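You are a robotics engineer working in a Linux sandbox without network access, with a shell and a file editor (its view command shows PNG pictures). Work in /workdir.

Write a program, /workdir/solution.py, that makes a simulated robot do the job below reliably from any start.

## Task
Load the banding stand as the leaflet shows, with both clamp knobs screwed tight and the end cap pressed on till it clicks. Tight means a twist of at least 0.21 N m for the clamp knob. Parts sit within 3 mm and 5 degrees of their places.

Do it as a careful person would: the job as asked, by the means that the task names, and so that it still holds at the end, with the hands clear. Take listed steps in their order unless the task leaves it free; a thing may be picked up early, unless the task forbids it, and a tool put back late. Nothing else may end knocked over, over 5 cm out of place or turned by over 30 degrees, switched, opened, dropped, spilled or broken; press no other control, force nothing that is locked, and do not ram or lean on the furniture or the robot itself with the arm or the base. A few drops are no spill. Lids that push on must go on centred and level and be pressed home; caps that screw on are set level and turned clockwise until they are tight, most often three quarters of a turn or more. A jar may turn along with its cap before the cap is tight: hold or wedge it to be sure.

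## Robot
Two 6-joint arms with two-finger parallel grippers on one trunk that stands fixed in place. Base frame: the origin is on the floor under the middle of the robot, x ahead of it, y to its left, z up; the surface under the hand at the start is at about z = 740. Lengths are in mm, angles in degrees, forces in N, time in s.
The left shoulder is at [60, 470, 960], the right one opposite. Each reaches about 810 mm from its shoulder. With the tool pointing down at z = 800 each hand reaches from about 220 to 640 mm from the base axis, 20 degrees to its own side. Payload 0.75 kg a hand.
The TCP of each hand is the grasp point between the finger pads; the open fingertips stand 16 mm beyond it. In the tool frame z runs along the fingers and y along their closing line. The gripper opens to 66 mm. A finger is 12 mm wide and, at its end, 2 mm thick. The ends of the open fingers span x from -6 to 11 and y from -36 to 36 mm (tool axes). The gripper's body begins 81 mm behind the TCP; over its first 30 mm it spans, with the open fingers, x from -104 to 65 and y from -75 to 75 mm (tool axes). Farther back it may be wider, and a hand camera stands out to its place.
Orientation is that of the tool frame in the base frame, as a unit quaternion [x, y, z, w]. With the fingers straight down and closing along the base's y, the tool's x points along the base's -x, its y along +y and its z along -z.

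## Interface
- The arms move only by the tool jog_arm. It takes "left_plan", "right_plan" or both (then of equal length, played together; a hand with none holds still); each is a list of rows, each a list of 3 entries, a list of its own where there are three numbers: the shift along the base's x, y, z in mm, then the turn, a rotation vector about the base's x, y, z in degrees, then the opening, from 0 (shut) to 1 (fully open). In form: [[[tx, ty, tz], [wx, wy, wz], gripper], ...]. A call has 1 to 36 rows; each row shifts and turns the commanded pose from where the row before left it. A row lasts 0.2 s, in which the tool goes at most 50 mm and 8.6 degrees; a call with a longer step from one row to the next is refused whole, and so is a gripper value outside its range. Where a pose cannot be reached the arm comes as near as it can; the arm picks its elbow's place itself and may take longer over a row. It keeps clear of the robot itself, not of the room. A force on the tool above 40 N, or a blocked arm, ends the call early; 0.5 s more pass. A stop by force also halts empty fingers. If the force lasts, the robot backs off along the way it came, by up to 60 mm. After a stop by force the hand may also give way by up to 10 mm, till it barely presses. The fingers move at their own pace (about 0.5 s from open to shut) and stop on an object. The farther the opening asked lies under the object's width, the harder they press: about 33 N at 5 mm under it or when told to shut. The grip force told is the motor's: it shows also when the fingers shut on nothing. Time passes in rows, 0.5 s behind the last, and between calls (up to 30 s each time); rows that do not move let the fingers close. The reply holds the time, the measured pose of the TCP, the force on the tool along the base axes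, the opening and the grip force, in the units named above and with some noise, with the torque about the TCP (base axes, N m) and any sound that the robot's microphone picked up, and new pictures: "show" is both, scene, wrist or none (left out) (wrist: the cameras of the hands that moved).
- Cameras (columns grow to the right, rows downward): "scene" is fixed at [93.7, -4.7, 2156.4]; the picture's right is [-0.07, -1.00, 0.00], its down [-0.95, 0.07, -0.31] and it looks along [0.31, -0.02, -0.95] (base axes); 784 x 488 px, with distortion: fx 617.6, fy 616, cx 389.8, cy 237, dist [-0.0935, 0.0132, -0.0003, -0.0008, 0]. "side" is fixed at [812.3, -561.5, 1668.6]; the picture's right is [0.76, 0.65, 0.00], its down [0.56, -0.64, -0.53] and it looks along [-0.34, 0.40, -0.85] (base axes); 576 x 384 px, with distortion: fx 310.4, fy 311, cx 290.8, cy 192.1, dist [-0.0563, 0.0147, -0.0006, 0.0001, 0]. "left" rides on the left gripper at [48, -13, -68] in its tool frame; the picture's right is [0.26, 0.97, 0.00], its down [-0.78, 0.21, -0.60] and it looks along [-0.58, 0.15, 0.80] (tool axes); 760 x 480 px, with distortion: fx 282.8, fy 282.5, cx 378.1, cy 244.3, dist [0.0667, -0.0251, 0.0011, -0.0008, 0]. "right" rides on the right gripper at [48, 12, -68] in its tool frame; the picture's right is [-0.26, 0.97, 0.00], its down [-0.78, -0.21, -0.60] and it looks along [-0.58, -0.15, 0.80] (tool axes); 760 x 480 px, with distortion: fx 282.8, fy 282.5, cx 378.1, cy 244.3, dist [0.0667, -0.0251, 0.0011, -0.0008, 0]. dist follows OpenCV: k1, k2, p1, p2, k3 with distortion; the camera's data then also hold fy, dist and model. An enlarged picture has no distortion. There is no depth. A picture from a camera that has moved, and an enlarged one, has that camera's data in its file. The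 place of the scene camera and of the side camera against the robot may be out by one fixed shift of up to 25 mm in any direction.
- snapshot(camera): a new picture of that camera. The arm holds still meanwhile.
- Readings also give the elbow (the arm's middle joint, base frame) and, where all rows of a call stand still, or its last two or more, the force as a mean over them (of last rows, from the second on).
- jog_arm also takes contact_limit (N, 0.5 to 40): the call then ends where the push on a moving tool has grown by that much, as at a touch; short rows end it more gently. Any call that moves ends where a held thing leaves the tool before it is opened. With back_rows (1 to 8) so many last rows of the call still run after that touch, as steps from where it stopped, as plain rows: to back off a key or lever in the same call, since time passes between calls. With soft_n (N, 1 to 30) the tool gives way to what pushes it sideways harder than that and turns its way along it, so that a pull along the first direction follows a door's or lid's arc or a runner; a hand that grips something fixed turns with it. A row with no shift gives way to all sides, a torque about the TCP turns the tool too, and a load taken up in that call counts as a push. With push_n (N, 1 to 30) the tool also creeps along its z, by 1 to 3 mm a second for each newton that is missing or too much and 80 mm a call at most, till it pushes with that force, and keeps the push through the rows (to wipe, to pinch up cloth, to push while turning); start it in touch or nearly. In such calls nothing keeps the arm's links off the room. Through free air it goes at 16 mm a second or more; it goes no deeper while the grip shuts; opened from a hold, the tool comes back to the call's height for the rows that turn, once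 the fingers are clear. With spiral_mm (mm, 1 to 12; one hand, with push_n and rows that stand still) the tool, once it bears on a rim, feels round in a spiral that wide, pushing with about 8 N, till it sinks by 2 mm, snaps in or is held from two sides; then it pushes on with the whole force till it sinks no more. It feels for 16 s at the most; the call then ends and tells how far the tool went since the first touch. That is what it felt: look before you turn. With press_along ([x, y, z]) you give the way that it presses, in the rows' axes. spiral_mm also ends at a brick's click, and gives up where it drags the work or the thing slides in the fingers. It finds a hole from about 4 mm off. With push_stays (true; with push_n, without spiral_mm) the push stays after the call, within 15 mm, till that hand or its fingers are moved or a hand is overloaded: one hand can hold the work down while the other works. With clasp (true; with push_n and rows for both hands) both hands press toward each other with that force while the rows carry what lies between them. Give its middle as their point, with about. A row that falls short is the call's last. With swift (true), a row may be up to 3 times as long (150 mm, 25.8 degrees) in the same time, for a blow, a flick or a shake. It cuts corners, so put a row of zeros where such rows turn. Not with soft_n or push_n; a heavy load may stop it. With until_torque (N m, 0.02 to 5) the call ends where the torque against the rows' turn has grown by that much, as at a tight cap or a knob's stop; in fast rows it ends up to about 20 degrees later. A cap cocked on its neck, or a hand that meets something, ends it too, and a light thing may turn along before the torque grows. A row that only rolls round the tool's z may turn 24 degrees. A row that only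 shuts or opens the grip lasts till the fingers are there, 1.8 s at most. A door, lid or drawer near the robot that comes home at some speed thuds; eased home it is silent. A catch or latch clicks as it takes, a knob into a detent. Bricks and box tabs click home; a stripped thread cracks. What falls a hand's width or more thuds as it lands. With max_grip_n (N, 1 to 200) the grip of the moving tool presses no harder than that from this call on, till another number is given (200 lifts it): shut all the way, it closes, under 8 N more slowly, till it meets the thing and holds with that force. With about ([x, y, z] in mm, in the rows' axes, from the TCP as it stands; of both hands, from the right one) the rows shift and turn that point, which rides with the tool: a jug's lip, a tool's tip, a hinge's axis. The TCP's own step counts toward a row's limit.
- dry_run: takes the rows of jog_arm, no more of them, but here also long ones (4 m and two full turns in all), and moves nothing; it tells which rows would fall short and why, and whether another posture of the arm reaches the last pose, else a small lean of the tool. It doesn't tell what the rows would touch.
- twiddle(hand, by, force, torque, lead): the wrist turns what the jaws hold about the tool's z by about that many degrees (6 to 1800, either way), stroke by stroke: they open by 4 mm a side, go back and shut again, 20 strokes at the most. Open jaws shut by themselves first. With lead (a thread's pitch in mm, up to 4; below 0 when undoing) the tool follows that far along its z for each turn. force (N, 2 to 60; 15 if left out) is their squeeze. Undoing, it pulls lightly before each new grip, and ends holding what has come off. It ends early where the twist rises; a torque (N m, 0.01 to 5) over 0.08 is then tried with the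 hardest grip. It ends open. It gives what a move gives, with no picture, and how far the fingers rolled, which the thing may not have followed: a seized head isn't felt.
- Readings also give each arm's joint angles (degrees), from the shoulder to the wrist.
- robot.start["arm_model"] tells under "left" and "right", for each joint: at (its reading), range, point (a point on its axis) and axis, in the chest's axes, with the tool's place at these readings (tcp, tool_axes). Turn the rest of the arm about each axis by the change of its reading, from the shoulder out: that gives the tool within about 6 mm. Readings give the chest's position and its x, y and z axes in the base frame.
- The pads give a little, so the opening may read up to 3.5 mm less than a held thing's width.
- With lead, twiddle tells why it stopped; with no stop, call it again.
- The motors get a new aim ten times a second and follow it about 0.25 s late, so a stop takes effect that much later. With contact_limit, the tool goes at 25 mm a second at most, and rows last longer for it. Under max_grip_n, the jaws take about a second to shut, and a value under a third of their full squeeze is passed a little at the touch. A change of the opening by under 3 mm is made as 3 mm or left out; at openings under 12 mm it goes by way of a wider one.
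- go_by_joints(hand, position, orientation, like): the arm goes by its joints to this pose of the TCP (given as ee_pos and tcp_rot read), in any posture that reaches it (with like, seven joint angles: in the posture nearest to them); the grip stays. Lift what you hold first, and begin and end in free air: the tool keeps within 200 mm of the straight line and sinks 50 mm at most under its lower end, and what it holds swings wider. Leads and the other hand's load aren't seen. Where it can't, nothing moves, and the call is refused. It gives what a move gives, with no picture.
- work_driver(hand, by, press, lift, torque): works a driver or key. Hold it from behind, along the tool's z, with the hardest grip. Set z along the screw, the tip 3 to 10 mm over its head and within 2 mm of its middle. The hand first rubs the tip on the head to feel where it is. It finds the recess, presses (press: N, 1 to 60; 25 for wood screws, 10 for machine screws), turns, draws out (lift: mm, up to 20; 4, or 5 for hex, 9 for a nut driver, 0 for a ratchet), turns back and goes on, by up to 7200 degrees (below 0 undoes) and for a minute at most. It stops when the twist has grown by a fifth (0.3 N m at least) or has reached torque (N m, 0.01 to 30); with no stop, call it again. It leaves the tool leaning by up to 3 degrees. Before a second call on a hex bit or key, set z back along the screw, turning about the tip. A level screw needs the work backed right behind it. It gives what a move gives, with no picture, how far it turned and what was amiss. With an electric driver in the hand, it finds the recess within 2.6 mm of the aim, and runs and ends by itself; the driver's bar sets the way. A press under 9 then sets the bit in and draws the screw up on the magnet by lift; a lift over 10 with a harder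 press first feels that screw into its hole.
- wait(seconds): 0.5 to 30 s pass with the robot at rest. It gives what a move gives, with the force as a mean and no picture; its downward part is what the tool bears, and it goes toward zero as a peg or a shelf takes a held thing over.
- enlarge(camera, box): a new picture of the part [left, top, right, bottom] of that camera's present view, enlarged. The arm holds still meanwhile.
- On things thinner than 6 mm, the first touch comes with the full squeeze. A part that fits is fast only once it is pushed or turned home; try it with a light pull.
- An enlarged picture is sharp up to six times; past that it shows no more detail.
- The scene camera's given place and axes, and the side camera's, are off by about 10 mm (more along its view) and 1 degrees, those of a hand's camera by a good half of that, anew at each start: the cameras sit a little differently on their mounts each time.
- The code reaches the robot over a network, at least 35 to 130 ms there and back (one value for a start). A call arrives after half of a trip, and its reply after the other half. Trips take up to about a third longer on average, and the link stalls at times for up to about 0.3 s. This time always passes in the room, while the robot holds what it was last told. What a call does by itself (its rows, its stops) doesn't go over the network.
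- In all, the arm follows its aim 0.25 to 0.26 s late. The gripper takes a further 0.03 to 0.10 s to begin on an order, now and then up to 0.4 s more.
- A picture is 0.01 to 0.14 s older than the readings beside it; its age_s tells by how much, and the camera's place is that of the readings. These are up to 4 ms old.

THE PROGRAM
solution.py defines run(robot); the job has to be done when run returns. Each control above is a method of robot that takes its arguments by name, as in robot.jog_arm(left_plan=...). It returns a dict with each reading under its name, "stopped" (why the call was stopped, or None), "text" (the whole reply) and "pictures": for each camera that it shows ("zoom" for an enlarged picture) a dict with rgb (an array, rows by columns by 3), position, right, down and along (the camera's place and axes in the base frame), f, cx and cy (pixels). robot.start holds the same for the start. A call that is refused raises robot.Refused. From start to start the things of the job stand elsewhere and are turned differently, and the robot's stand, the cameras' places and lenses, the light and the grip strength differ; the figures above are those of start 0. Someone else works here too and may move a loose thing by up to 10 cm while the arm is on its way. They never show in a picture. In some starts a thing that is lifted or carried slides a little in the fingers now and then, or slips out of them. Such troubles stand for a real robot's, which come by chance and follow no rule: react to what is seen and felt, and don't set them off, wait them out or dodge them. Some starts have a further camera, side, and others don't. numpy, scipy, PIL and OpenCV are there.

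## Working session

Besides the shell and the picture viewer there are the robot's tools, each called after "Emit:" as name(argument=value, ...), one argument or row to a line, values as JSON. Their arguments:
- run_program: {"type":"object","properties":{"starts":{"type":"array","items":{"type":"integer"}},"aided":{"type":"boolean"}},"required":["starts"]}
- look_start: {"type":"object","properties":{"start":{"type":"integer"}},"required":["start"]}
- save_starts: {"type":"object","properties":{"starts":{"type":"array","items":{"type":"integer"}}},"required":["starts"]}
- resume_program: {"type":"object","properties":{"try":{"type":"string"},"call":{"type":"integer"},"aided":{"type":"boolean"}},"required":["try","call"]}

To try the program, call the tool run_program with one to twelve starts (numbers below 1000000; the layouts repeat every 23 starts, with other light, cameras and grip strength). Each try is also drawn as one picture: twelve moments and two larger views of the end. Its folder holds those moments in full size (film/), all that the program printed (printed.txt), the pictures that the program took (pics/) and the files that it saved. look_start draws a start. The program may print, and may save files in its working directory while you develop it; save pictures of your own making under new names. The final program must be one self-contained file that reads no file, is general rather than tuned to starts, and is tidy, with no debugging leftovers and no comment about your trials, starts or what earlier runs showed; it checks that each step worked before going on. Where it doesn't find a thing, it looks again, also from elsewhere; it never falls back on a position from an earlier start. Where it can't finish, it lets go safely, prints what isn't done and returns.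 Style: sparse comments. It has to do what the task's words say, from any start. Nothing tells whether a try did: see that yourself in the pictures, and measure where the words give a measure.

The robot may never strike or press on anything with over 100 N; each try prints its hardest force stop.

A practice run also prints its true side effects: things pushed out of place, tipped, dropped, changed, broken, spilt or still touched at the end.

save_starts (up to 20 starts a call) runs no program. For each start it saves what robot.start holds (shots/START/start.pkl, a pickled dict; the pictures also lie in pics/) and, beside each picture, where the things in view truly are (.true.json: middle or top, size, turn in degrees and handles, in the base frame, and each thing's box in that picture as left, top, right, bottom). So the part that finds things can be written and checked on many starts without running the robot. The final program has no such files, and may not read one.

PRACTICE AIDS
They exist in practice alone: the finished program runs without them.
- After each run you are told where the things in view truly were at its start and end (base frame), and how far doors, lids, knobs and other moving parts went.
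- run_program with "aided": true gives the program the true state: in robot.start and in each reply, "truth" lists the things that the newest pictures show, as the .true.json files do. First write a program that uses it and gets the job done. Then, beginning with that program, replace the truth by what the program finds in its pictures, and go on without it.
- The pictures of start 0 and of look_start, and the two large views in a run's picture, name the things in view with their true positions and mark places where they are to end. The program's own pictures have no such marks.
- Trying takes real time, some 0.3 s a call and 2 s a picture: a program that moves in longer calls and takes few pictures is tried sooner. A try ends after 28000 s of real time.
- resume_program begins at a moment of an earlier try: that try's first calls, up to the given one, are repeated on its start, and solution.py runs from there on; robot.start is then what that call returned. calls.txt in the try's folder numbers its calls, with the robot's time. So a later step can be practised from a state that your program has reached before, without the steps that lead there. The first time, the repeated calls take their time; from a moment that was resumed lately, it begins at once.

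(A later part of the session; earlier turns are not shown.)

View /workdir/runs/035_start2307/film.png

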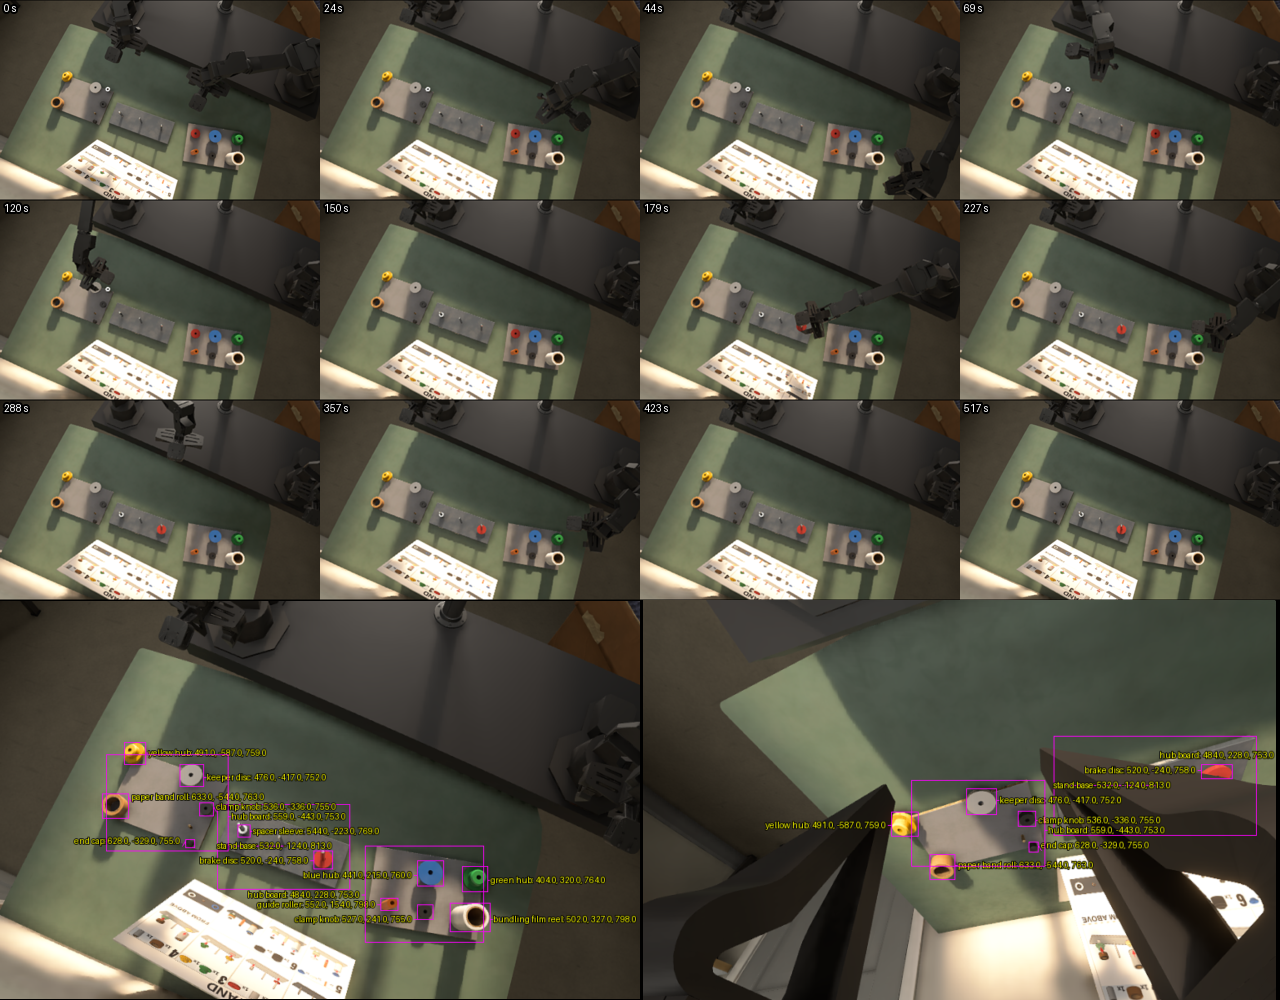

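```bash
cd /workdir && sed -n 1,75p runs/035_start2307/out.txt | cut -c1-200; wc -l lib/*.py
```

```text
57 survey []
57 ==== CHECKPOINT spacer sleeve t None cpu 27
57 plan spacer sleeve right 2.5 direct tilt 0 (0.3, 10, [13, 31, 106, 15, 42, -88]) (0.1, 10, [28, 45, 75, -4, 50, 21])
59 confirm spacer sleeve 0.91 [-0.3  0.3  0.1] 0.0 [100, 96]
61 confirm spacer sleeve 0.89 [-0.2  0.2  0.1] 0.1 [100, 96]
62 close_in [-0.4 -1.   0.1] [1.7 0.2 1.8]
63 width 19.6 22
65 confirm spacer sleeve 0.83 [-0.  -0.1  0.1] 0.4 [100, 96]
65 viewpoint [0. 0. 0.] 1.6
67 confirm spacer sleeve 0.99 [-0.1  0.   0.2] 0.2 [100, 94]
67 confirm  0.65 [-0.  -0.1  0.3] 0.0 [100, 96]
68 confirm tip 0.66 [ 0.2 -0.   0. ] 0.0 [100, 96]
69 home 0 [ 0.2 -0.3  0.9]
70 lower 0.0 [0.2 0.3 0. ] [-0.1 -0.4  0.1] 19.6
70 entry [ 0.3  0.  -4. ]
70 entry [ 0.3  0.  -4. ]
70 entered [ 0.3  0.  -4. ] [-0.1 -0.4  0.1]
71 lower 0.0 [-0.6  0.   0.5] [ 1.5 -0.2  1.5] 19.6
72 lower 0.0 [-0.2  0.4  0.3] [1.6 0.3 0.8] 19.6
73 lower 0.0 [0.2 0.5 0. ] [0.  0.2 1.3] 19.6
74 lower 0.0 [0.5 0.3 0.6] [-0.5 -0.2  2.5] 19.6
78 confirm  0.65 [-0.1  0.1  0.3] 0.0 [100, 96]
78 confirm spacer sleeve 0.71 [-0.4  0.1  0.4] 0.1 [100, 96, 93, 93]
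78 ==== CHECKPOINT spacer sleeve t None cpu 30
78 seated [0.5 0.2 0.1] 0.1
78 ==== CHECKPOINT brake disc t None cpu 30
78 plan brake disc left 5.0 direct tilt 0 (1.6, 37, [-54, 58, 62, 37, 74, -118]) (1.4, 37, [-47, 59, 59, -4, 26, 7])
81 confirm brake disc 0.82 [-0.1  0.8 -0.1] 0.1 [100, 96]
83 confirm brake disc 0.88 [-0.4  0.2  0.3] 0.1 [100, 96]
84 close_in [ 0.2 -0.4  0.4] [-3.7  4.9  1.6]
85 width 42.8 44
87 confirm brake disc 0.87 [-0.2  0.1  0.1] 0.1 [100, 96]
87 viewpoint [0. 0. 0.] 1.57
89 confirm brake disc 0.89 [ 0.2 -0.1 -0.2] 0.5 [100, 96]
89 confirm  0.53 [-0.4 -0.3 -0. ] 0.0 [100, 97]
90 confirm tip 0.66 [ 0.1 -0.1  0.1] 0.0 [100, 96]
91 home 0 [ 0.2 -0.8  0.9]
92 lower 0.0 [-0.1  0.4 -0.1] [ 0.6 -1.3  1.2] 42.8
92 entry [ 0.1 -0.4 -4.1]
92 entry [ 0.1 -0.4 -4.1]
92 entered [ 0.1 -0.4 -4.1] [ 0.6 -1.3  1.2]
93 lower 0.0 [ 0.7 -1.1  8.8] [-5.1  5.2  9.4] 42.8
95 lower 0.0 [ 0.2 -0.1  2.9] [ 1.2 -2.3  0.6] 42.8
96 lower 0.0 [ 0.3 -0.1  0.4] [-0.4  0.4  1.8] 42.8
97 lower 0.0 [ 0.5 -0.   0.2] [0.2 0.2 2.7] 42.8
98 lower 0.0 [-0.1  0.4  0.9] [0.3 0.9 1.8] 42.4
99 lower 0.0 [-0.3 -0.  -0.2] [ 0.6 -0.5  0.8] 42.4
100 lower 0.0 [ 0.7 -0.1 -0.3] [-2.2  3.   3.8] 42.4
101 lower 0.0 [0.2 0.2 0.5] [-1.   0.9  3.7] 42.4
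105 confirm  0.59 [0.8 0.3 0.1] 0.0 [100, 96]
105 confirm brake disc 0.86 [-0.8  1.1  0.1] 0.4 [100, 100, 95, 99]
105 ==== CHECKPOINT brake disc t None cpu 33
105 seated [-1.2  0.9  0.1] 0.6
105 ==== CHECKPOINT green hub t None cpu 33
105 TROUBLE there is no way to grasp the green hub
106 ==== CHECKPOINT green hub t 192.0 cpu 34
112 LOOK_FOR green hub 230 3 0.77 (array([399.6, 319.3, 764.2]), 0)
118 LOOK_FOR green hub 130 3 0.77 (array([399.6, 319.3, 764.4]), 0)
118 TROUBLE there is no way to grasp the green hub
119 ==== CHECKPOINT green hub t 213.5 cpu 37
125 LOOK_FOR green hub 230 3 0.76 (array([399.9, 319.4, 764.1]), 0)
131 LOOK_FOR green hub 130 3 0.78 (array([399.8, 319.3, 764.4]), 0)
131 TROUBLE there is no way to grasp the green hub
186 confirm  0.72 [-0.1  0.  -0. ] 0.0 [100, 96]
186 confirm  0.65 [-0.1  0.  -0. ] 0.0 [100, 96]
186 confirm  0.62 [-0.6 -0.1  0. ] 0.0 [100, 96]
186 confirm yellow hub 0.72 [ 0.   0.1 -0.2] 0.3 [100, 96]
186 confirm blue hub 0.8 [0.  0.  0.2] 0.1 [100, 96]
186 confirm guide roller 0.77 [-0.1 -0.  -0. ] 0.0 [100, 96]
186 confirm film reel 0.72 [ 0.  -0.1  0.1] 0.1 [100, 96]
186 confirm paper roll 0.62 [-0.2  0.3 -0. ] 0.1 [100, 96]
186 confirm keeper disc 0.76 [ 0.  -0.   0.1] 0.1 [100, 96]
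186 confirm clamp knob 0.82 [-0.1  0.   0.2] 0.0 [100, 96]
186 confirm end cap 0.79 [-0.1  0.1 -0. ] 0.0 [100, 96]
186 confirm clamp knob 0.57 [ 0.1  0.  -0. ] 0.0 [100, 96]
  145 lib/a_geom.py
  196 lib/b_shapes.py
  398 lib/c_vision.py
  171 lib/d_arm.py
  283 lib/e_scene.py
  257 lib/f_plan.py
  615 lib/g_job.py
 2065 total
```

```bash
cd /workdir && cat lib/g_job.py
```

```text
# ---------------------------------------------------------------- the job

TALL, MIDDLE, SHORT = range(3)
# the leaflet's steps: part, post, height of its underside over the plate
LEAFLET = [
    ("spacer sleeve", SHORT, 0), ("brake disc", TALL, 0),
    ("green hub", SHORT, 30), ("yellow hub", TALL, 8),
    ("paper roll", SHORT, 38), ("film reel", TALL, 16),
    ("guide roller", MIDDLE, 0), ("keeper disc", SHORT, 68), ("blue hub", TALL, 100),
    (CAP, MIDDLE, 100.5), (KNOB, SHORT, 76), (KNOB, TALL, 124),
]
TIP, THREAD_PITCH = 25.0, 1.25
FIRM, TIGHT = 0.28, 0.38  # N m, with a margin for the friction in the readings
FINGERTIP = np.array([7.0, 0.0, 16.0])
# poses of the left hand (point, azimuth, lean); the right hand takes their mirror images
PARK = (250, 400, 1050), 0, 0
SURVEY = [
    ((330, 330, 1100), 0, 10), ((310, 70, 1100), -15, 14), ((400, 110, 1050), -65, 25), ((410, 40, 980), -20, 3),
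    ((500, 190, 970), 10, -3), ((400, 180, 1050), 70, 10), ((420, 250, 1010), 35, 30), ((430, 350, 970), -10, 0),
    ((560, 340, 980), 0, -3), ((520, 500, 1000), 5, 0), ((480, 430, 1050), -85, 28), ((570, 370, 975), -140, 0),
    ((480, 200, 980), -150, 5),
]
SURVEY_SHIFTS = (0, 0, 0), (-70, 40, 10), (40, -40, 0)


def screwed(tool, axis, angle):
    return shift(z=-angle * THREAD_PITCH / 360) @ turn_about(axis, [0, 0, -angle]) @ tool


def mirrored(arm, point, azimuth, lean):
    sign = 1 if arm.side == "left" else -1
    return tool_pose(np.multiply(point, [1, sign, 1]), sign * azimuth, lean)


class Job:
    def __init__(self, robot):
        self.robot = robot
        self.arms = [Arm(robot, side) for side in SHOULDER]
        self.scene = Scene()
        self.last_seen = []

    # ------------------------------------------------------------ getting about

    def go(self, arm, tool):
        for other in self.arms:
            if other is not arm:
                self.park(other)
        arm.move(Obstacles(self.scene).route(arm, *arm.through([tool])), rest=1)

    def park(self, arm):
        goal = arm.solve(mirrored(arm, *PARK))
        if np.abs(goal - arm.q).max() > 12:
            arm.move(Obstacles(self.scene).route(arm, goal) if self.scene.stand else swing(arm.q, goal))

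    def back_off(self, arm, part):
        far, near = approach_poses(arm.tool, part)
        path = map(arm.solve, subdivided([arm.tool, near], 10)[1:] + subdivided([near, far], 20)[1:])
        arm.move(list(itertools.takewhile(within_limits, path)), rest=1)

    # ------------------------------------------------------------ looking

    def overview(self, offset):
        views = []
        for arm in self.arms:
            for other in self.arms:
                self.park(other)
            for pose, opening in zip(SURVEY, itertools.cycle((66, 0, 66, 25))):
                goal = arm.solve(shift(*offset) @ mirrored(arm, *pose))
                if within_limits(goal):
                    arm.opening = opening
                    arm.move(swing(arm.q, goal), rest=2)
                    views.append(arm.look())
        return views

    def get_bearings(self):
        if self.scene.stand: return  #D
        for offset in SURVEY_SHIFTS:
            self.scene, views = Scene(), self.overview(offset)
            try:
                self.scene.survey(self.arms, views)
            except Trouble:
                continue
            log("survey", self.scene.missing())  #D
            if len(self.scene.missing()) < 5:
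                return self.chase_guesses(views)
        raise Trouble("the parts cannot be made out")

    def close_views(self, point, distance):
        """Pictures of a point from three sides."""
        arm = min(self.arms, key=lambda arm: norm(point - SHOULDER[arm.side]))
        obstacles, views = Obstacles(self.scene), []
        arm.opening = FULL_OPENING
        for aside in (-50, 0, 50):
            azimuth = heading(point - SHOULDER[arm.side]) + aside
            for further, lean in itertools.product((0, 40, 90), (0, 10, 20, 30, 40, 50)):
                tool = tool_pose(point, azimuth, lean) @ shift(0.2 * distance - 20, 0, -distance - further)
                q = arm.solve(tool)
                if within_limits(q) and obstacles.room(arm, q, FULL_OPENING) > 18:
                    self.go(arm, tool)
                    views.append(arm.look())
                    break
        return views

    def look_for(self, name, around, reach, lenience=0.0):
        """Seeks a part near a point, at first from afar if the reach is wide."""
        scene = self.scene
        for distance in (230, 130) if reach > 40 else (130,):
            views = self.close_views(around, distance)
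            found = scene.find_anyhow(name, views, around=around, reach=reach) if views else NO_MATCH
            log("LOOK_FOR", name, distance, len(views), round(found.quality, 2), found.body and (found.body.middle, round(found.body.tilt)))  #D
            if found.quality < 0.2:
                return False
            around, reach = found.body.middle, 40
        return scene.accept(found, 0.6 - 0.06 * len(views) - lenience)

    def look_on_post(self, seat):
        part = seat.part
        views = self.close_views(part.middle + seat.entry * UP, 90 + part.shape.height / 2)
        found = self.scene.find_on_post(part.name, views, part.pose[:3, 3], seat.entry)
        log("LOOK_ON_POST", len(views), round(found.quality, 2), found.body and (found.body.middle - part.middle, round(found.body.tilt)))  #D
        return self.scene.accept(found, 0.5)

    def chase_guesses(self, views, urgent=None):
        scene = self.scene
        for name in scene.missing():
            refuted = []
            for _ in range(3):
                guess = scene.find(name, views, scene.bodies() + refuted, True)
                lenience = 0.1 * (name == urgent and not refuted)
                if guess.quality < 0.1 or self.look_for(name, guess.body.middle, 40, lenience):
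                    break
                refuted.append(guess.body)

    def look_all_over(self, offset, urgent=None):
        views = self.overview(offset)
        self.scene.revise(views)
        log("REVISED", self.scene.missing())  #D
        self.chase_guesses(views, urgent)

    def lose_track(self, part):
        self.scene.parts.remove(part)
        self.last_seen.append((part.name, part.middle))

    def locate(self, seat):
        """The part for a seat; whatever went out of sight is sought first."""
        scene, name, offsets = self.scene, seat.part.name, list(SURVEY_SHIFTS)
        while self.last_seen:
            lost, point = self.last_seen.pop()
            if lost not in scene.missing():
                continue
            if lost == name and norm((point - seat.part.middle)[:2]) < 70 and self.look_on_post(seat):
                continue
            if not self.look_for(lost, np.array([*point[:2], TABLE + 15]), 150):
                self.look_all_over(offsets[0])
        while not any(part.name == name for part in scene.parts):
            if not offsets:
                raise Lost(f"the {name} is nowhere to be seen")
            if not self.look_on_post(seat):
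                offset = offsets.pop()
                self.look_all_over(offset, name if len(offsets) < 2 else None)
        alike = [part for part in scene.parts if part.name == name]
        return min(alike, key=lambda part: norm(part.middle - seat.part.middle))

    def check_resting(self, part, view):
        spread = (2, 2, 0.6, 0.3, 0.3, 3) if abs(part.tilt - 90) > 87 else (2, 2, 0.8, 2, 2, 3)
        axis, flipped = part.pose[:3, 2], [part.pose @ part.shape.flip] * (part.name in (KNOB, CAP))
        if not self.scene.confirm(part, [view], 20 if abs(part.tilt - 90) < 30 else 7, spread, 0.4, or_at=flipped):
            self.lose_track(part)
            raise Trouble(f"the {part.name} is not where it was")
        if axis @ part.pose[:3, 2] < 0:
            raise Trouble(f"the {part.name} lies the other way round")

    def check_held(self, arm, view):
        part, spread = arm.held, (3, 0.6, 3, 1.5, 6, 1.5)
        if not self.scene.confirm(part, [view], 7, spread, 0.5):
            trials = [Body(part.shape, turn_about([3, 0, 10], [0, pitch, 0]) @ part.pose, held=True)
                      for pitch in range(-40, 41, 4)]
            part.place(max(trials, key=lambda trial: slide_to_edges(trial, [view], 14, (), 0.75)).pose)
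            if not self.scene.confirm(part, [view], 2, spread, 0.2):
                raise Trouble(f"the {part.name} cannot be made out in the fingers")

    def check_stand(self, view):
        """Corrects the stand's pose if enough of it is in sight; tells whether it was."""
        scene = self.scene
        if Sighting(view, scene.stand, scene.parts).share < 0.12:
            return False
        if not scene.confirm(scene.stand, [view], 8, (1.5, 1.5, 0.4, 0.02, 0.02, 0.5), 0.28):
            raise Astray("the stand is not where it was")
        return True

    def check_on_post(self, part, step, view):
        self.check_stand(view)
        if not self.scene.confirm(part, [view], 3, (1, 1, 2, 1, 1, 1), 0.4, or_at=[self.seat_for(*step).part.pose]):
            self.lose_track(part)
            raise Trouble(f"the {part.name} is not where it was let go")

    # ------------------------------------------------------------ handling

    def close_in(self, arm, part, tool, above, width, leeway):
        """Lowers the open fingers round a part and shuts them."""
        for attempt in range(6):
            arm.follow(arm.line(above, 8) + arm.line(tool, 6, above), contact_limit=16)
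            error = arm.tool[:3, 3] - tool[:3, 3]
            log("close_in", error, arm.force)  #D
            if abs(error[2]) < leeway + 0.2 * attempt and norm(error[:2]) < 2.2 + 0.3 * attempt:
                arm.grip(width)
                log("width", arm.width, width)  #D
                if arm.grasps():
                    return
                break
        self.scene.failed_grasps.append(tool)
        self.lose_track(part)
        raise Trouble(f"the fingers missed the {part.name}")

    def pick(self, arm, part, place, hold):
        arm.opening = FULL_OPENING
        planned, tool = part.pose, hold.tool
        for stage in (0, 1):
            pose = approach_poses(tool, part)[stage]
            if stage:
                arm.opening = hold.opening
                arm.move(arm.line(pose), rest=2)
            else:
                self.go(arm, pose)
            self.check_resting(part, arm.look())
            tool = shift(*part.middle) @ turn(*aligning(planned[:3, 2], part.pose[:3, 2])) \
                @ shift(*-apply(planned, part.shape.middle)) @ hold.tool
        above = approach_poses(tool, part)[1] @ shift(z=8)
        self.close_in(arm, part, tool, above, hold.width, 0.7 + GRIPS[part.name].length / 9)
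        part.place(inverse(arm.tool) @ part.pose)
        part.place(shift(y=-part.middle[1]) @ part.pose)
        arm.held, part.held = part, True
        if place.entry is None:
            arm.move(arm.line(shift(*unit((above - tool)[:3, 3]) * 32) @ arm.tool, 8), rest=1)
        elif arm.follow(arm.line(shift(z=place.entry + 16) @ arm.tool, 8), contact_limit=14):
            self.let_go(arm, hold.opening)
            raise Trouble(f"the {part.name} does not come off its post")
        self.check_held(arm, arm.look())

    def tool_for(self, arm, pose, like):
        """The tool pose that brings the held part onto a pose's axis, turned about it like the given one."""
        part = arm.held
        axis = (like @ part.pose)[:3, 2]
        wanted = pose[:3, 2] * (-1 if part.shape.reversible and axis @ pose[:3, 2] < 0 else 1)
        tool = turn(*aligning(axis, wanted)) @ like
        return shift(*apply(pose, part.shape.middle) - apply(tool, part.middle)) @ tool

    def refit(self, arm, place, hold):
        """The planned hold, or another if the part has slid in the fingers."""
        tool = self.tool_for(arm, place.part.pose, hold.tool)
        if max(map(norm, step_between(hold.tool, tool))) > 6:
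            hold = place.hold_with(arm, Obstacles(self.scene), inverse(place.part.pose) @ tool, arm.span)
            log("REFIT", hold and hold.cost)  #D
        if not hold:
            raise Trouble(f"the {arm.held.name} has slid too far in the fingers")
        return hold

    def let_go(self, arm, opening):
        part, arm.held = arm.held, None
        part.held = False
        part.place(arm.tool @ part.pose, FLAT)
        if part.shape.reversible and part.tilt > 90:
            part.place(part.pose @ part.shape.flip)
        arm.release(opening)
        return part

    def lower(self, arm, tool, pace, force=0.0, **options):
        """Goes down towards a pose; returns how far the hand stays above it."""
        path = arm.line(tool, pace)
        arm.follow(path + [arm.pushing(path[-1], push) for push in np.arange(1, force + 0.1)], touching=True, **options)
        log("lower", force, step_between(tool, arm.tool)[0], arm.force, arm.width)  #D
        return arm.tool[2, 3] - tool[2, 3]

    def set_down(self, arm, tool, opening):
        arm.move(arm.line(shift(z=8) @ tool, 10))
        if self.lower(arm, shift(z=-1) @ tool, 4) > 2.5:
            self.lower(arm, tool, 4, 2)
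        part = self.let_go(arm, opening)
        arm.move(arm.line(shift(z=8) @ approach_poses(arm.tool, part)[1], 10))
        return part

    def put_down(self, arm, place, hold):
        hold = self.refit(arm, place, hold)
        self.go(arm, shift(z=28) @ self.tool_for(arm, place.part.pose, hold.tool))
        self.check_held(arm, arm.look())
        hold = self.refit(arm, place, hold)
        part = self.set_down(arm, self.tool_for(arm, place.part.pose, hold.tool), hold.opening)
        part.place(shift(*(part.middle - place.part.middle)[:2]) @ place.part.pose)
        if part.tilt > 5:
            self.lose_track(part)

    def set_aside(self, arm):
        """Puts the held part on the table, upright if the grasp allows."""
        part, obstacles = arm.held, Obstacles(self.scene)
        wish = mirrored(arm, (340, 100, TABLE), 0, 0)[:3, 3]
        spots = sorted(self.scene.free_spots(part), key=lambda spot: norm(spot - wish)) or [wish]
        holds = (Place(part.name, shift(*spot)).hold_with(arm, obstacles, inverse(part.pose), arm.span)
                 for spot in spots[:40:4])
        hold = next(filter(None, holds), None)
        tool = hold.tool if hold else tool_pose(spots[0], heading(spots[0] - SHOULDER[arm.side]), 0)
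        lowest = min(apply(tool @ part.pose, part.shape.skin(4.0))[:, 2].min(), apply(tool, FINGER)[:, 2].min())
        tool = shift(z=TABLE - lowest) @ tool
        self.go(arm, shift(z=28) @ tool)
        self.set_down(arm, tool, arm.width + 16)
        self.lose_track(part)

    def withdraw(self, arm):
        """Gets a hand empty and clear after a mishap."""
        def rise():
            tool = arm.tool
            if tool[2, 3] < TABLE + 190:
                arm.follow([arm.raised(arm.q, tool[2, 3] + height) for height in range(10, 51, 10)])
< truncated lines 313-329 >
...= STAND.pins[post]
        return Place(name, shift(*apply(self.scene.stand.pose, at + height * UP)), pin.height - height)

    def post_top(self, post):
        pin, at = STAND.pins[post]
        return apply(self.scene.stand.pose, at + pin.height * UP)

    def entry_of(self, part):
        """How far a part must rise to come off the post that it is on; None if it is on none."""
        return next((max(0, top[2] - part.middle[2] + part.shape.height / 2) for top in map(self.post_top, range(3))
                     if norm((part.middle - top)[:2]) < part.shape.radius), None)

    def post_tip(self, post):
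        """The top of a post as a body of its own, and the bodies that may hide it."""
        stand, pin = self.scene.stand, STAND.pins[post][0]
        tip = Round([(r, max(z - pin.height + TIP, 0)) for r, z in pin.profile])
        others = [Body(shape, stand.pose @ shift(*at)) for i, (shape, at) in enumerate(stand.shape.pins) if i != post]
        return Body(tip, shift(*self.post_top(post) - TIP * UP), name="tip"), others + self.scene.parts

    def viewpoint(self, arm, post, hold):
        """A pose over a post from which its tip and the stand show beside the held part."""
        scene, obstacles, options = self.scene, Obstacles(self.scene), []
        tip, others = self.post_tip(post)
        surroundings = Body(Round([(8, TIP / 2), (8, TIP + 4)]), tip.pose)
        hover = shift(z=24) @ self.tool_for(arm, shift(*self.post_top(post)), hold.tool) @ shift(z=-18)
        ahead = unit(hover[:3, 0] * [-1, -1, 0])
        for offset in itertools.product((-75, -50, -25, 0, 12, 24), (-60, -36, -18, 0, 18, 36, 60), (0, 15, 30)):
            move = np.array(offset) @ [ahead, np.cross(UP, ahead), UP]
            view = arm.view.imagined_from(shift(*move) @ hover)
            worth = Sighting(view, surroundings, others).share
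            worth += 3 * min(0.2, Sighting(view, scene.stand, scene.parts).share)
            options.append((norm(move) / 140 - worth, move))
        for _, move in sorted(options, key=lambda option: option[0]):
            postures = [arm.solve(shift(*share * move) @ hover) for share in (1, 0.5)]
            if all(within_limits(q) and obstacles.room(arm, q, arm.width, arm.held) > 4 for q in postures):
                log("viewpoint", move, round(-_, 2))  #D
                return shift(*move) @ hover
        return hover

    def aim_at_post(self, arm, post, view):
        """Where the post's top is, as this arm sees it from here."""
        sure = self.check_stand(view)
        tip, others = self.post_tip(post)
        spread = (0.7, 0.7, 0.4, 0.01, 0.01, 0.01) if sure else (2, 2, 0.3, 0.01, 0.01, 0.01)
        seen = self.scene.confirm(tip, [arm.magnify(view, tip.middle, 3)], 1.5 if sure else 6, spread, 0.4, others)
        if not (seen or sure):
            raise Astray("the post is not where it was")
        return tip.middle + TIP / 2 * UP

    def home_in(self, arm, tool, point, tolerance):
        """Brings a point of the tool frame to where it is at the given tool pose."""
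        for attempt in range(8):
            arm.move(arm.run_up(tool))
            error = apply(arm.tool, point) - apply(tool, point)
            log("home", attempt, error)  #D
            if norm(error[:2]) < tolerance + 0.08 * attempt and abs(error[2]) < 2.5:
                return

    def wiggle(self, arm, tool, radius):
        """Circles round a pose, so that a part that bears on a rim finds the way in."""
        circle = [shift(*radius * turn(z=angle)[:3, 0]) @ tool for angle in range(0, 361, 45)]
        arm.follow(arm.through(circle + [tool]), touching=True)

    def comes_off(self, arm):
        """Lifts the held part from a post with a light pull; tells whether it follows."""
        start, tool = arm.q, arm.tool
        for rise in (5, 10, 20):
            arm.follow(arm.line(shift(z=rise) @ tool, 4), touching=True)
            log("pull", tool[2, 3] + rise - arm.tool[2, 3], arm.force)  #D
            if arm.tool[2, 3] < tool[2, 3] + rise - 3.5:
                arm.follow([start], touching=True)
                return False
        return True

    def thread_on(self, arm, post, seat, hold):
        """Gets the held part's bore over a post; returns the tool pose that brings it to its seat."""
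        part = arm.held
        for attempt in range(7):
            hold = self.refit(arm, seat, hold)
            self.go(arm, self.viewpoint(arm, post, hold))
            view = arm.look()
            self.check_held(arm, view)
            top = self.aim_at_post(arm, post, view)
            tool = self.tool_for(arm, shift(*top), hold.tool)
            if norm(step_between(hold.tool, tool)[1]) > 8:
                continue
            mouth = apply(inverse(tool), top)
            self.home_in(arm, shift(z=3) @ tool, mouth, 1.2 if part.shape.bore > 5 else 0.7)
            depth, radii = (3, [2] * (attempt > 1)) if part.name == KNOB else (4, [1.5, 2.5])
            self.lower(arm, shift(z=tool[2, 3] - depth - arm.tool[2, 3]) @ arm.tool, 3)
            for radius in radii:
                log("entry", apply(arm.tool, mouth) - top)  #D
                if apply(arm.tool, mouth)[2] > top[2] - 2.5:
                    self.wiggle(arm, shift(z=0.5 - depth - radius) @ tool, radius)
            log("entered", apply(arm.tool, mouth) - top, arm.force)  #D
            if part.name == KNOB:
                self.start_thread(arm, top)
            if part.name != KNOB and apply(arm.tool, mouth)[2] < top[2] - 2.5 or not self.comes_off(arm):
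                return shift(z=-seat.entry) @ tool
        raise Trouble(f"the {part.name} does not go onto its post")

    def slide_down(self, arm, tool):
        """Lowers the held part along its post in short stages, so that a jam builds up little force."""
        height = arm.tool[2, 3] - tool[2, 3]
        for above in np.linspace(height, -0.5, max(1, math.ceil(height / 20)) + 1)[1:]:
            for radius in (1.5, 3, 3):
                short = self.lower(arm, shift(z=above) @ tool, 7)
                if short < 7:
                    break
                self.wiggle(arm, shift(z=above + short - 5) @ tool, radius)
            else:
                return

    def mount(self, arm, step, seat, hold):
        part = arm.held
        tool = self.thread_on(arm, step[1], seat, hold)
        if part.name != KNOB:
            self.slide_down(arm, tool)
        self.let_go(arm, hold.opening)
        self.back_off(arm, part)
        self.check_on_post(part, step, arm.look())

    # ------------------------------------------------------------ the cap and the knobs

    def press_home(self, cap, step):
        """Presses on the cap with shut fingers, harder and harder, until it clicks."""
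        obstacles, planned = Obstacles(self.scene, cap), cap.middle
        pokes = [tool_pose(planned + cap.shape.middle, azimuth, lean) @ shift(*-FINGERTIP)
                 for azimuth in range(0, 360, 10) for lean in LEANS[1:]]
        holds = {arm: best_hold(arm, obstacles, pokes, lambda tool: [shift(z=z) @ tool for z in (40, 20, -2)], 0)
                 for arm in self.arms}
        if not any(holds.values()):
            raise Trouble("there is no way to press the end cap")
        arm = min(filter(holds.get, holds), key=lambda arm: holds[arm].cost)
        arm.opening = 0.0
        self.go(arm, shift(z=40) @ holds[arm].tool)
        self.check_on_post(cap, step, arm.look())
        tool = shift(*cap.middle - planned) @ holds[arm].tool
        self.home_in(arm, shift(z=4) @ tool, FINGERTIP, 1.3)
        self.lower(arm, shift(z=-1) @ tool, 3)
        touch = arm.q
        for force in range(3, 42, 3):
            stopped = arm.follow([arm.pushing(touch, force)], touching=True)
            log("press", force, *step_between(tool, arm.tool), arm.force)  #D
            if stopped or arm.clicked or arm.force[2] > 35 or arm.tool[2, 3] < tool[2, 3] - 5:
                break
        arm.follow(arm.line(shift(z=40) @ tool, 10), rest=1)
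        self.check_on_post(cap, step, arm.look())
        if not arm.clicked:
            raise Trouble("the end cap does not click")

    def start_thread(self, arm, top):
        """Gives the held knob its first turn, if it sits on the post."""
        self.check_held(arm, arm.look())
        obstacles, tool = Obstacles(self.scene), self.tool_for(arm, shift(*top - 1.2 * UP), arm.tool)
        move, spin = step_between(arm.tool, tool)
        log("knob_offset", apply(arm.tool, arm.held.pose[:3, 3]) - top, arm.force)  #D
        if norm(move) < 4.5 and norm(spin) < 8:
            path = (arm.solve(screwed(tool, top, angle)) for angle in range(0, 151, ARC_STEP))
            path = itertools.takewhile(lambda q: fit_to_turn(arm, obstacles, q), path)
            arm.follow([arm.pushing(q, 2) for q in path], rest=1, touching=True)
            log("turned", step_between(tool, arm.tool)[1], arm.force)  #D

    def wind(self, arm, axis, angle, free):
        """Turns the gripped knob, briskly while it must run free and then step by step; returns the twist reached."""
        tool, done, twists = arm.tool, 0.0, [0.0, 0.0]
        if free > 15:
            done = min(angle, free)
            path = [screwed(tool, axis, a) for a in np.linspace(0, done, math.ceil(done / 7) + 1)[1:]]
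            if arm.follow(arm.through(path), touching=True, until_torque=0.35):
                done = (heading(tool[:3, 1]) - heading(arm.tool[:3, 1]) + 10) % 360 - 10
            log("wind", round(done), arm.force, arm.torque * 100)  #D
        while done < angle and arm.width > 20:
            done += 8 if twists[-1] < TIGHT / 2 else 4
            arm.follow(arm.through([screwed(tool, axis, done)]), touching=True)
            twists.append((arm.torque @ arm.tool[:3, 2] / arm.tool[2, 2] + arm.torque[2]) / 2)
            log("twist", done, round(twists[-1], 2), arm.torque[2], arm.width)  #D
            if min(twists[-2:]) > TIGHT:
                break
        return max(map(min, twists, twists[1:]))

    def screw_tight(self, knob, step):
        obstacles, lowest = Obstacles(self.scene, knob), self.seat_for(*step).part.pose[:3, 3]
        arm, sweep = max(((arm, turning_arc(arm, obstacles, lowest, lean)) for arm in self.arms for lean in LEANS),
                         key=lambda way: len(way[1]))
        if len(sweep) < 2:
            raise Trouble("there is no room to turn the knob")
        angle, way_back, firm_strokes = ARC_STEP * (len(sweep) - 1), [], 0
        for _ in range(3200 // angle):
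            axis = knob.pose[:3, 3]
            arc = [shift(*axis - lowest) @ tool for tool in sweep]
            arm.opening = KNOB_OPENING
            if way_back:
                here = min(range(len(arc)), key=lambda i: np.abs(arm.solve(arc[i]) - arm.q).max())
                arm.move(way_back + arm.through([shift(z=14) @ tool for tool in arc[here::-1]]), rest=1)
            else:
                self.go(arm, shift(z=18) @ arc[0])
            self.check_on_post(knob, step, arm.look())
            gap = knob.middle[2] - self.seat_for(*step).part.middle[2]
            log("stroke", arm.side, round(angle_between(arc[0][:3, 2], -UP)), angle, _ * angle, round(gap, 1))  #D
            tool = shift(*knob.middle - knob.shape.middle - axis) @ arc[0]
            self.close_in(arm, knob, tool, shift(z=14) @ tool, GRIPS[KNOB].width, 2.2)
            twist = self.wind(arm, knob.middle, angle, (gap - 1) * 360 / THREAD_PITCH)
            arm.release(KNOB_OPENING)
            firm_strokes += twist > FIRM
            if (twist > TIGHT or firm_strokes > 2) and gap < 2.5:
                knob.fast = True
                self.back_off(arm, knob)
                return self.check_on_post(knob, step, arm.look())
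            way_back = arm.line(shift(z=14) @ arm.tool, 7)
        raise Trouble("the knob does not get tight")

    # ------------------------------------------------------------ the steps

    def advance(self, step):
        """Makes the next move of a step; tells whether the step is done instead."""
        name, post, height = step
        part = self.locate(self.seat_for(*step))
        seat = self.seat_for(*step)
        off = part.middle - seat.part.middle
        centred = norm(off[:2]) < 2.8 and part.tilt < 4.5
        if self.entry_of(part) is not None: log("seated", off, round(part.tilt, 1))  #D
        fast = {KNOB: part.fast, CAP: any(arm.clicked for arm in self.arms)}.get(name, True)
        if centred and abs(off[2]) < 2.5 and fast:
            self.scene.count_as_loaded(part, STAND.pins[post][1] + height * UP)
            return True
        if centred and name == KNOB:
            self.screw_tight(part, step)
            return False
        if centred and name == CAP:
            self.press_home(part, step)
            return False
        start = Place(name, part.pose, self.entry_of(part))
        move = plan_transfer(self.scene, self.arms, part, start, seat)
        if move is None:
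            self.lose_track(part)
            raise Trouble(f"there is no way to grasp the {name}")
        self.pick(move.arm, part, start, move.source)
        if move.goal is seat:
            self.mount(move.arm, step, seat, move.target)
        else:
            self.put_down(move.arm, move.goal, move.target)
        return False

    def load(self, step):
        mishaps, unsure = 0, False
        for arm in self.arms:
            arm.clicked = False
        for _ in range(24):
            try:
                if unsure:
                    unsure = False
                    self.look_all_over(SURVEY_SHIFTS[mishaps % 3])
                checkpoint(self, step[0])  #D
                if self.advance(step):
                    return
            except (Trouble, self.robot.Refused) as trouble:
                log("TROUBLE", trouble)  #D
                mishaps += 1
                if isinstance(trouble, Lost) or mishaps > 8:
                    raise
                print(f"Trying again: {trouble}.")
                unsure = isinstance(trouble, Astray) or mishaps % 3 == 0
                for arm in self.arms:
                    self.withdraw(arm)
        raise Trouble(f"the {step[0]} does not stay in its place")

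    def work(self):
        try:
            self.get_bearings()
            for step in LEAFLET:
                if step in LEAFLET[:len(self.scene.loaded)]: continue  #D
                self.load(step)
            print("The stand is loaded, the end cap has clicked and both knobs are tight.")
        except Exception as trouble:
            left = ", ".join(step[0] for step in LEAFLET[len(self.scene.loaded):])
            print(f"Cannot finish: {trouble}. Not done: {left}.")
        for arm in self.arms:
            try:
                self.withdraw(arm)
                self.park(arm)
            except (Trouble, self.robot.Refused) as trouble:
                print(f"The {arm.side} arm is not parked: {trouble}.")


def run(robot):
    Job(robot).work()
```

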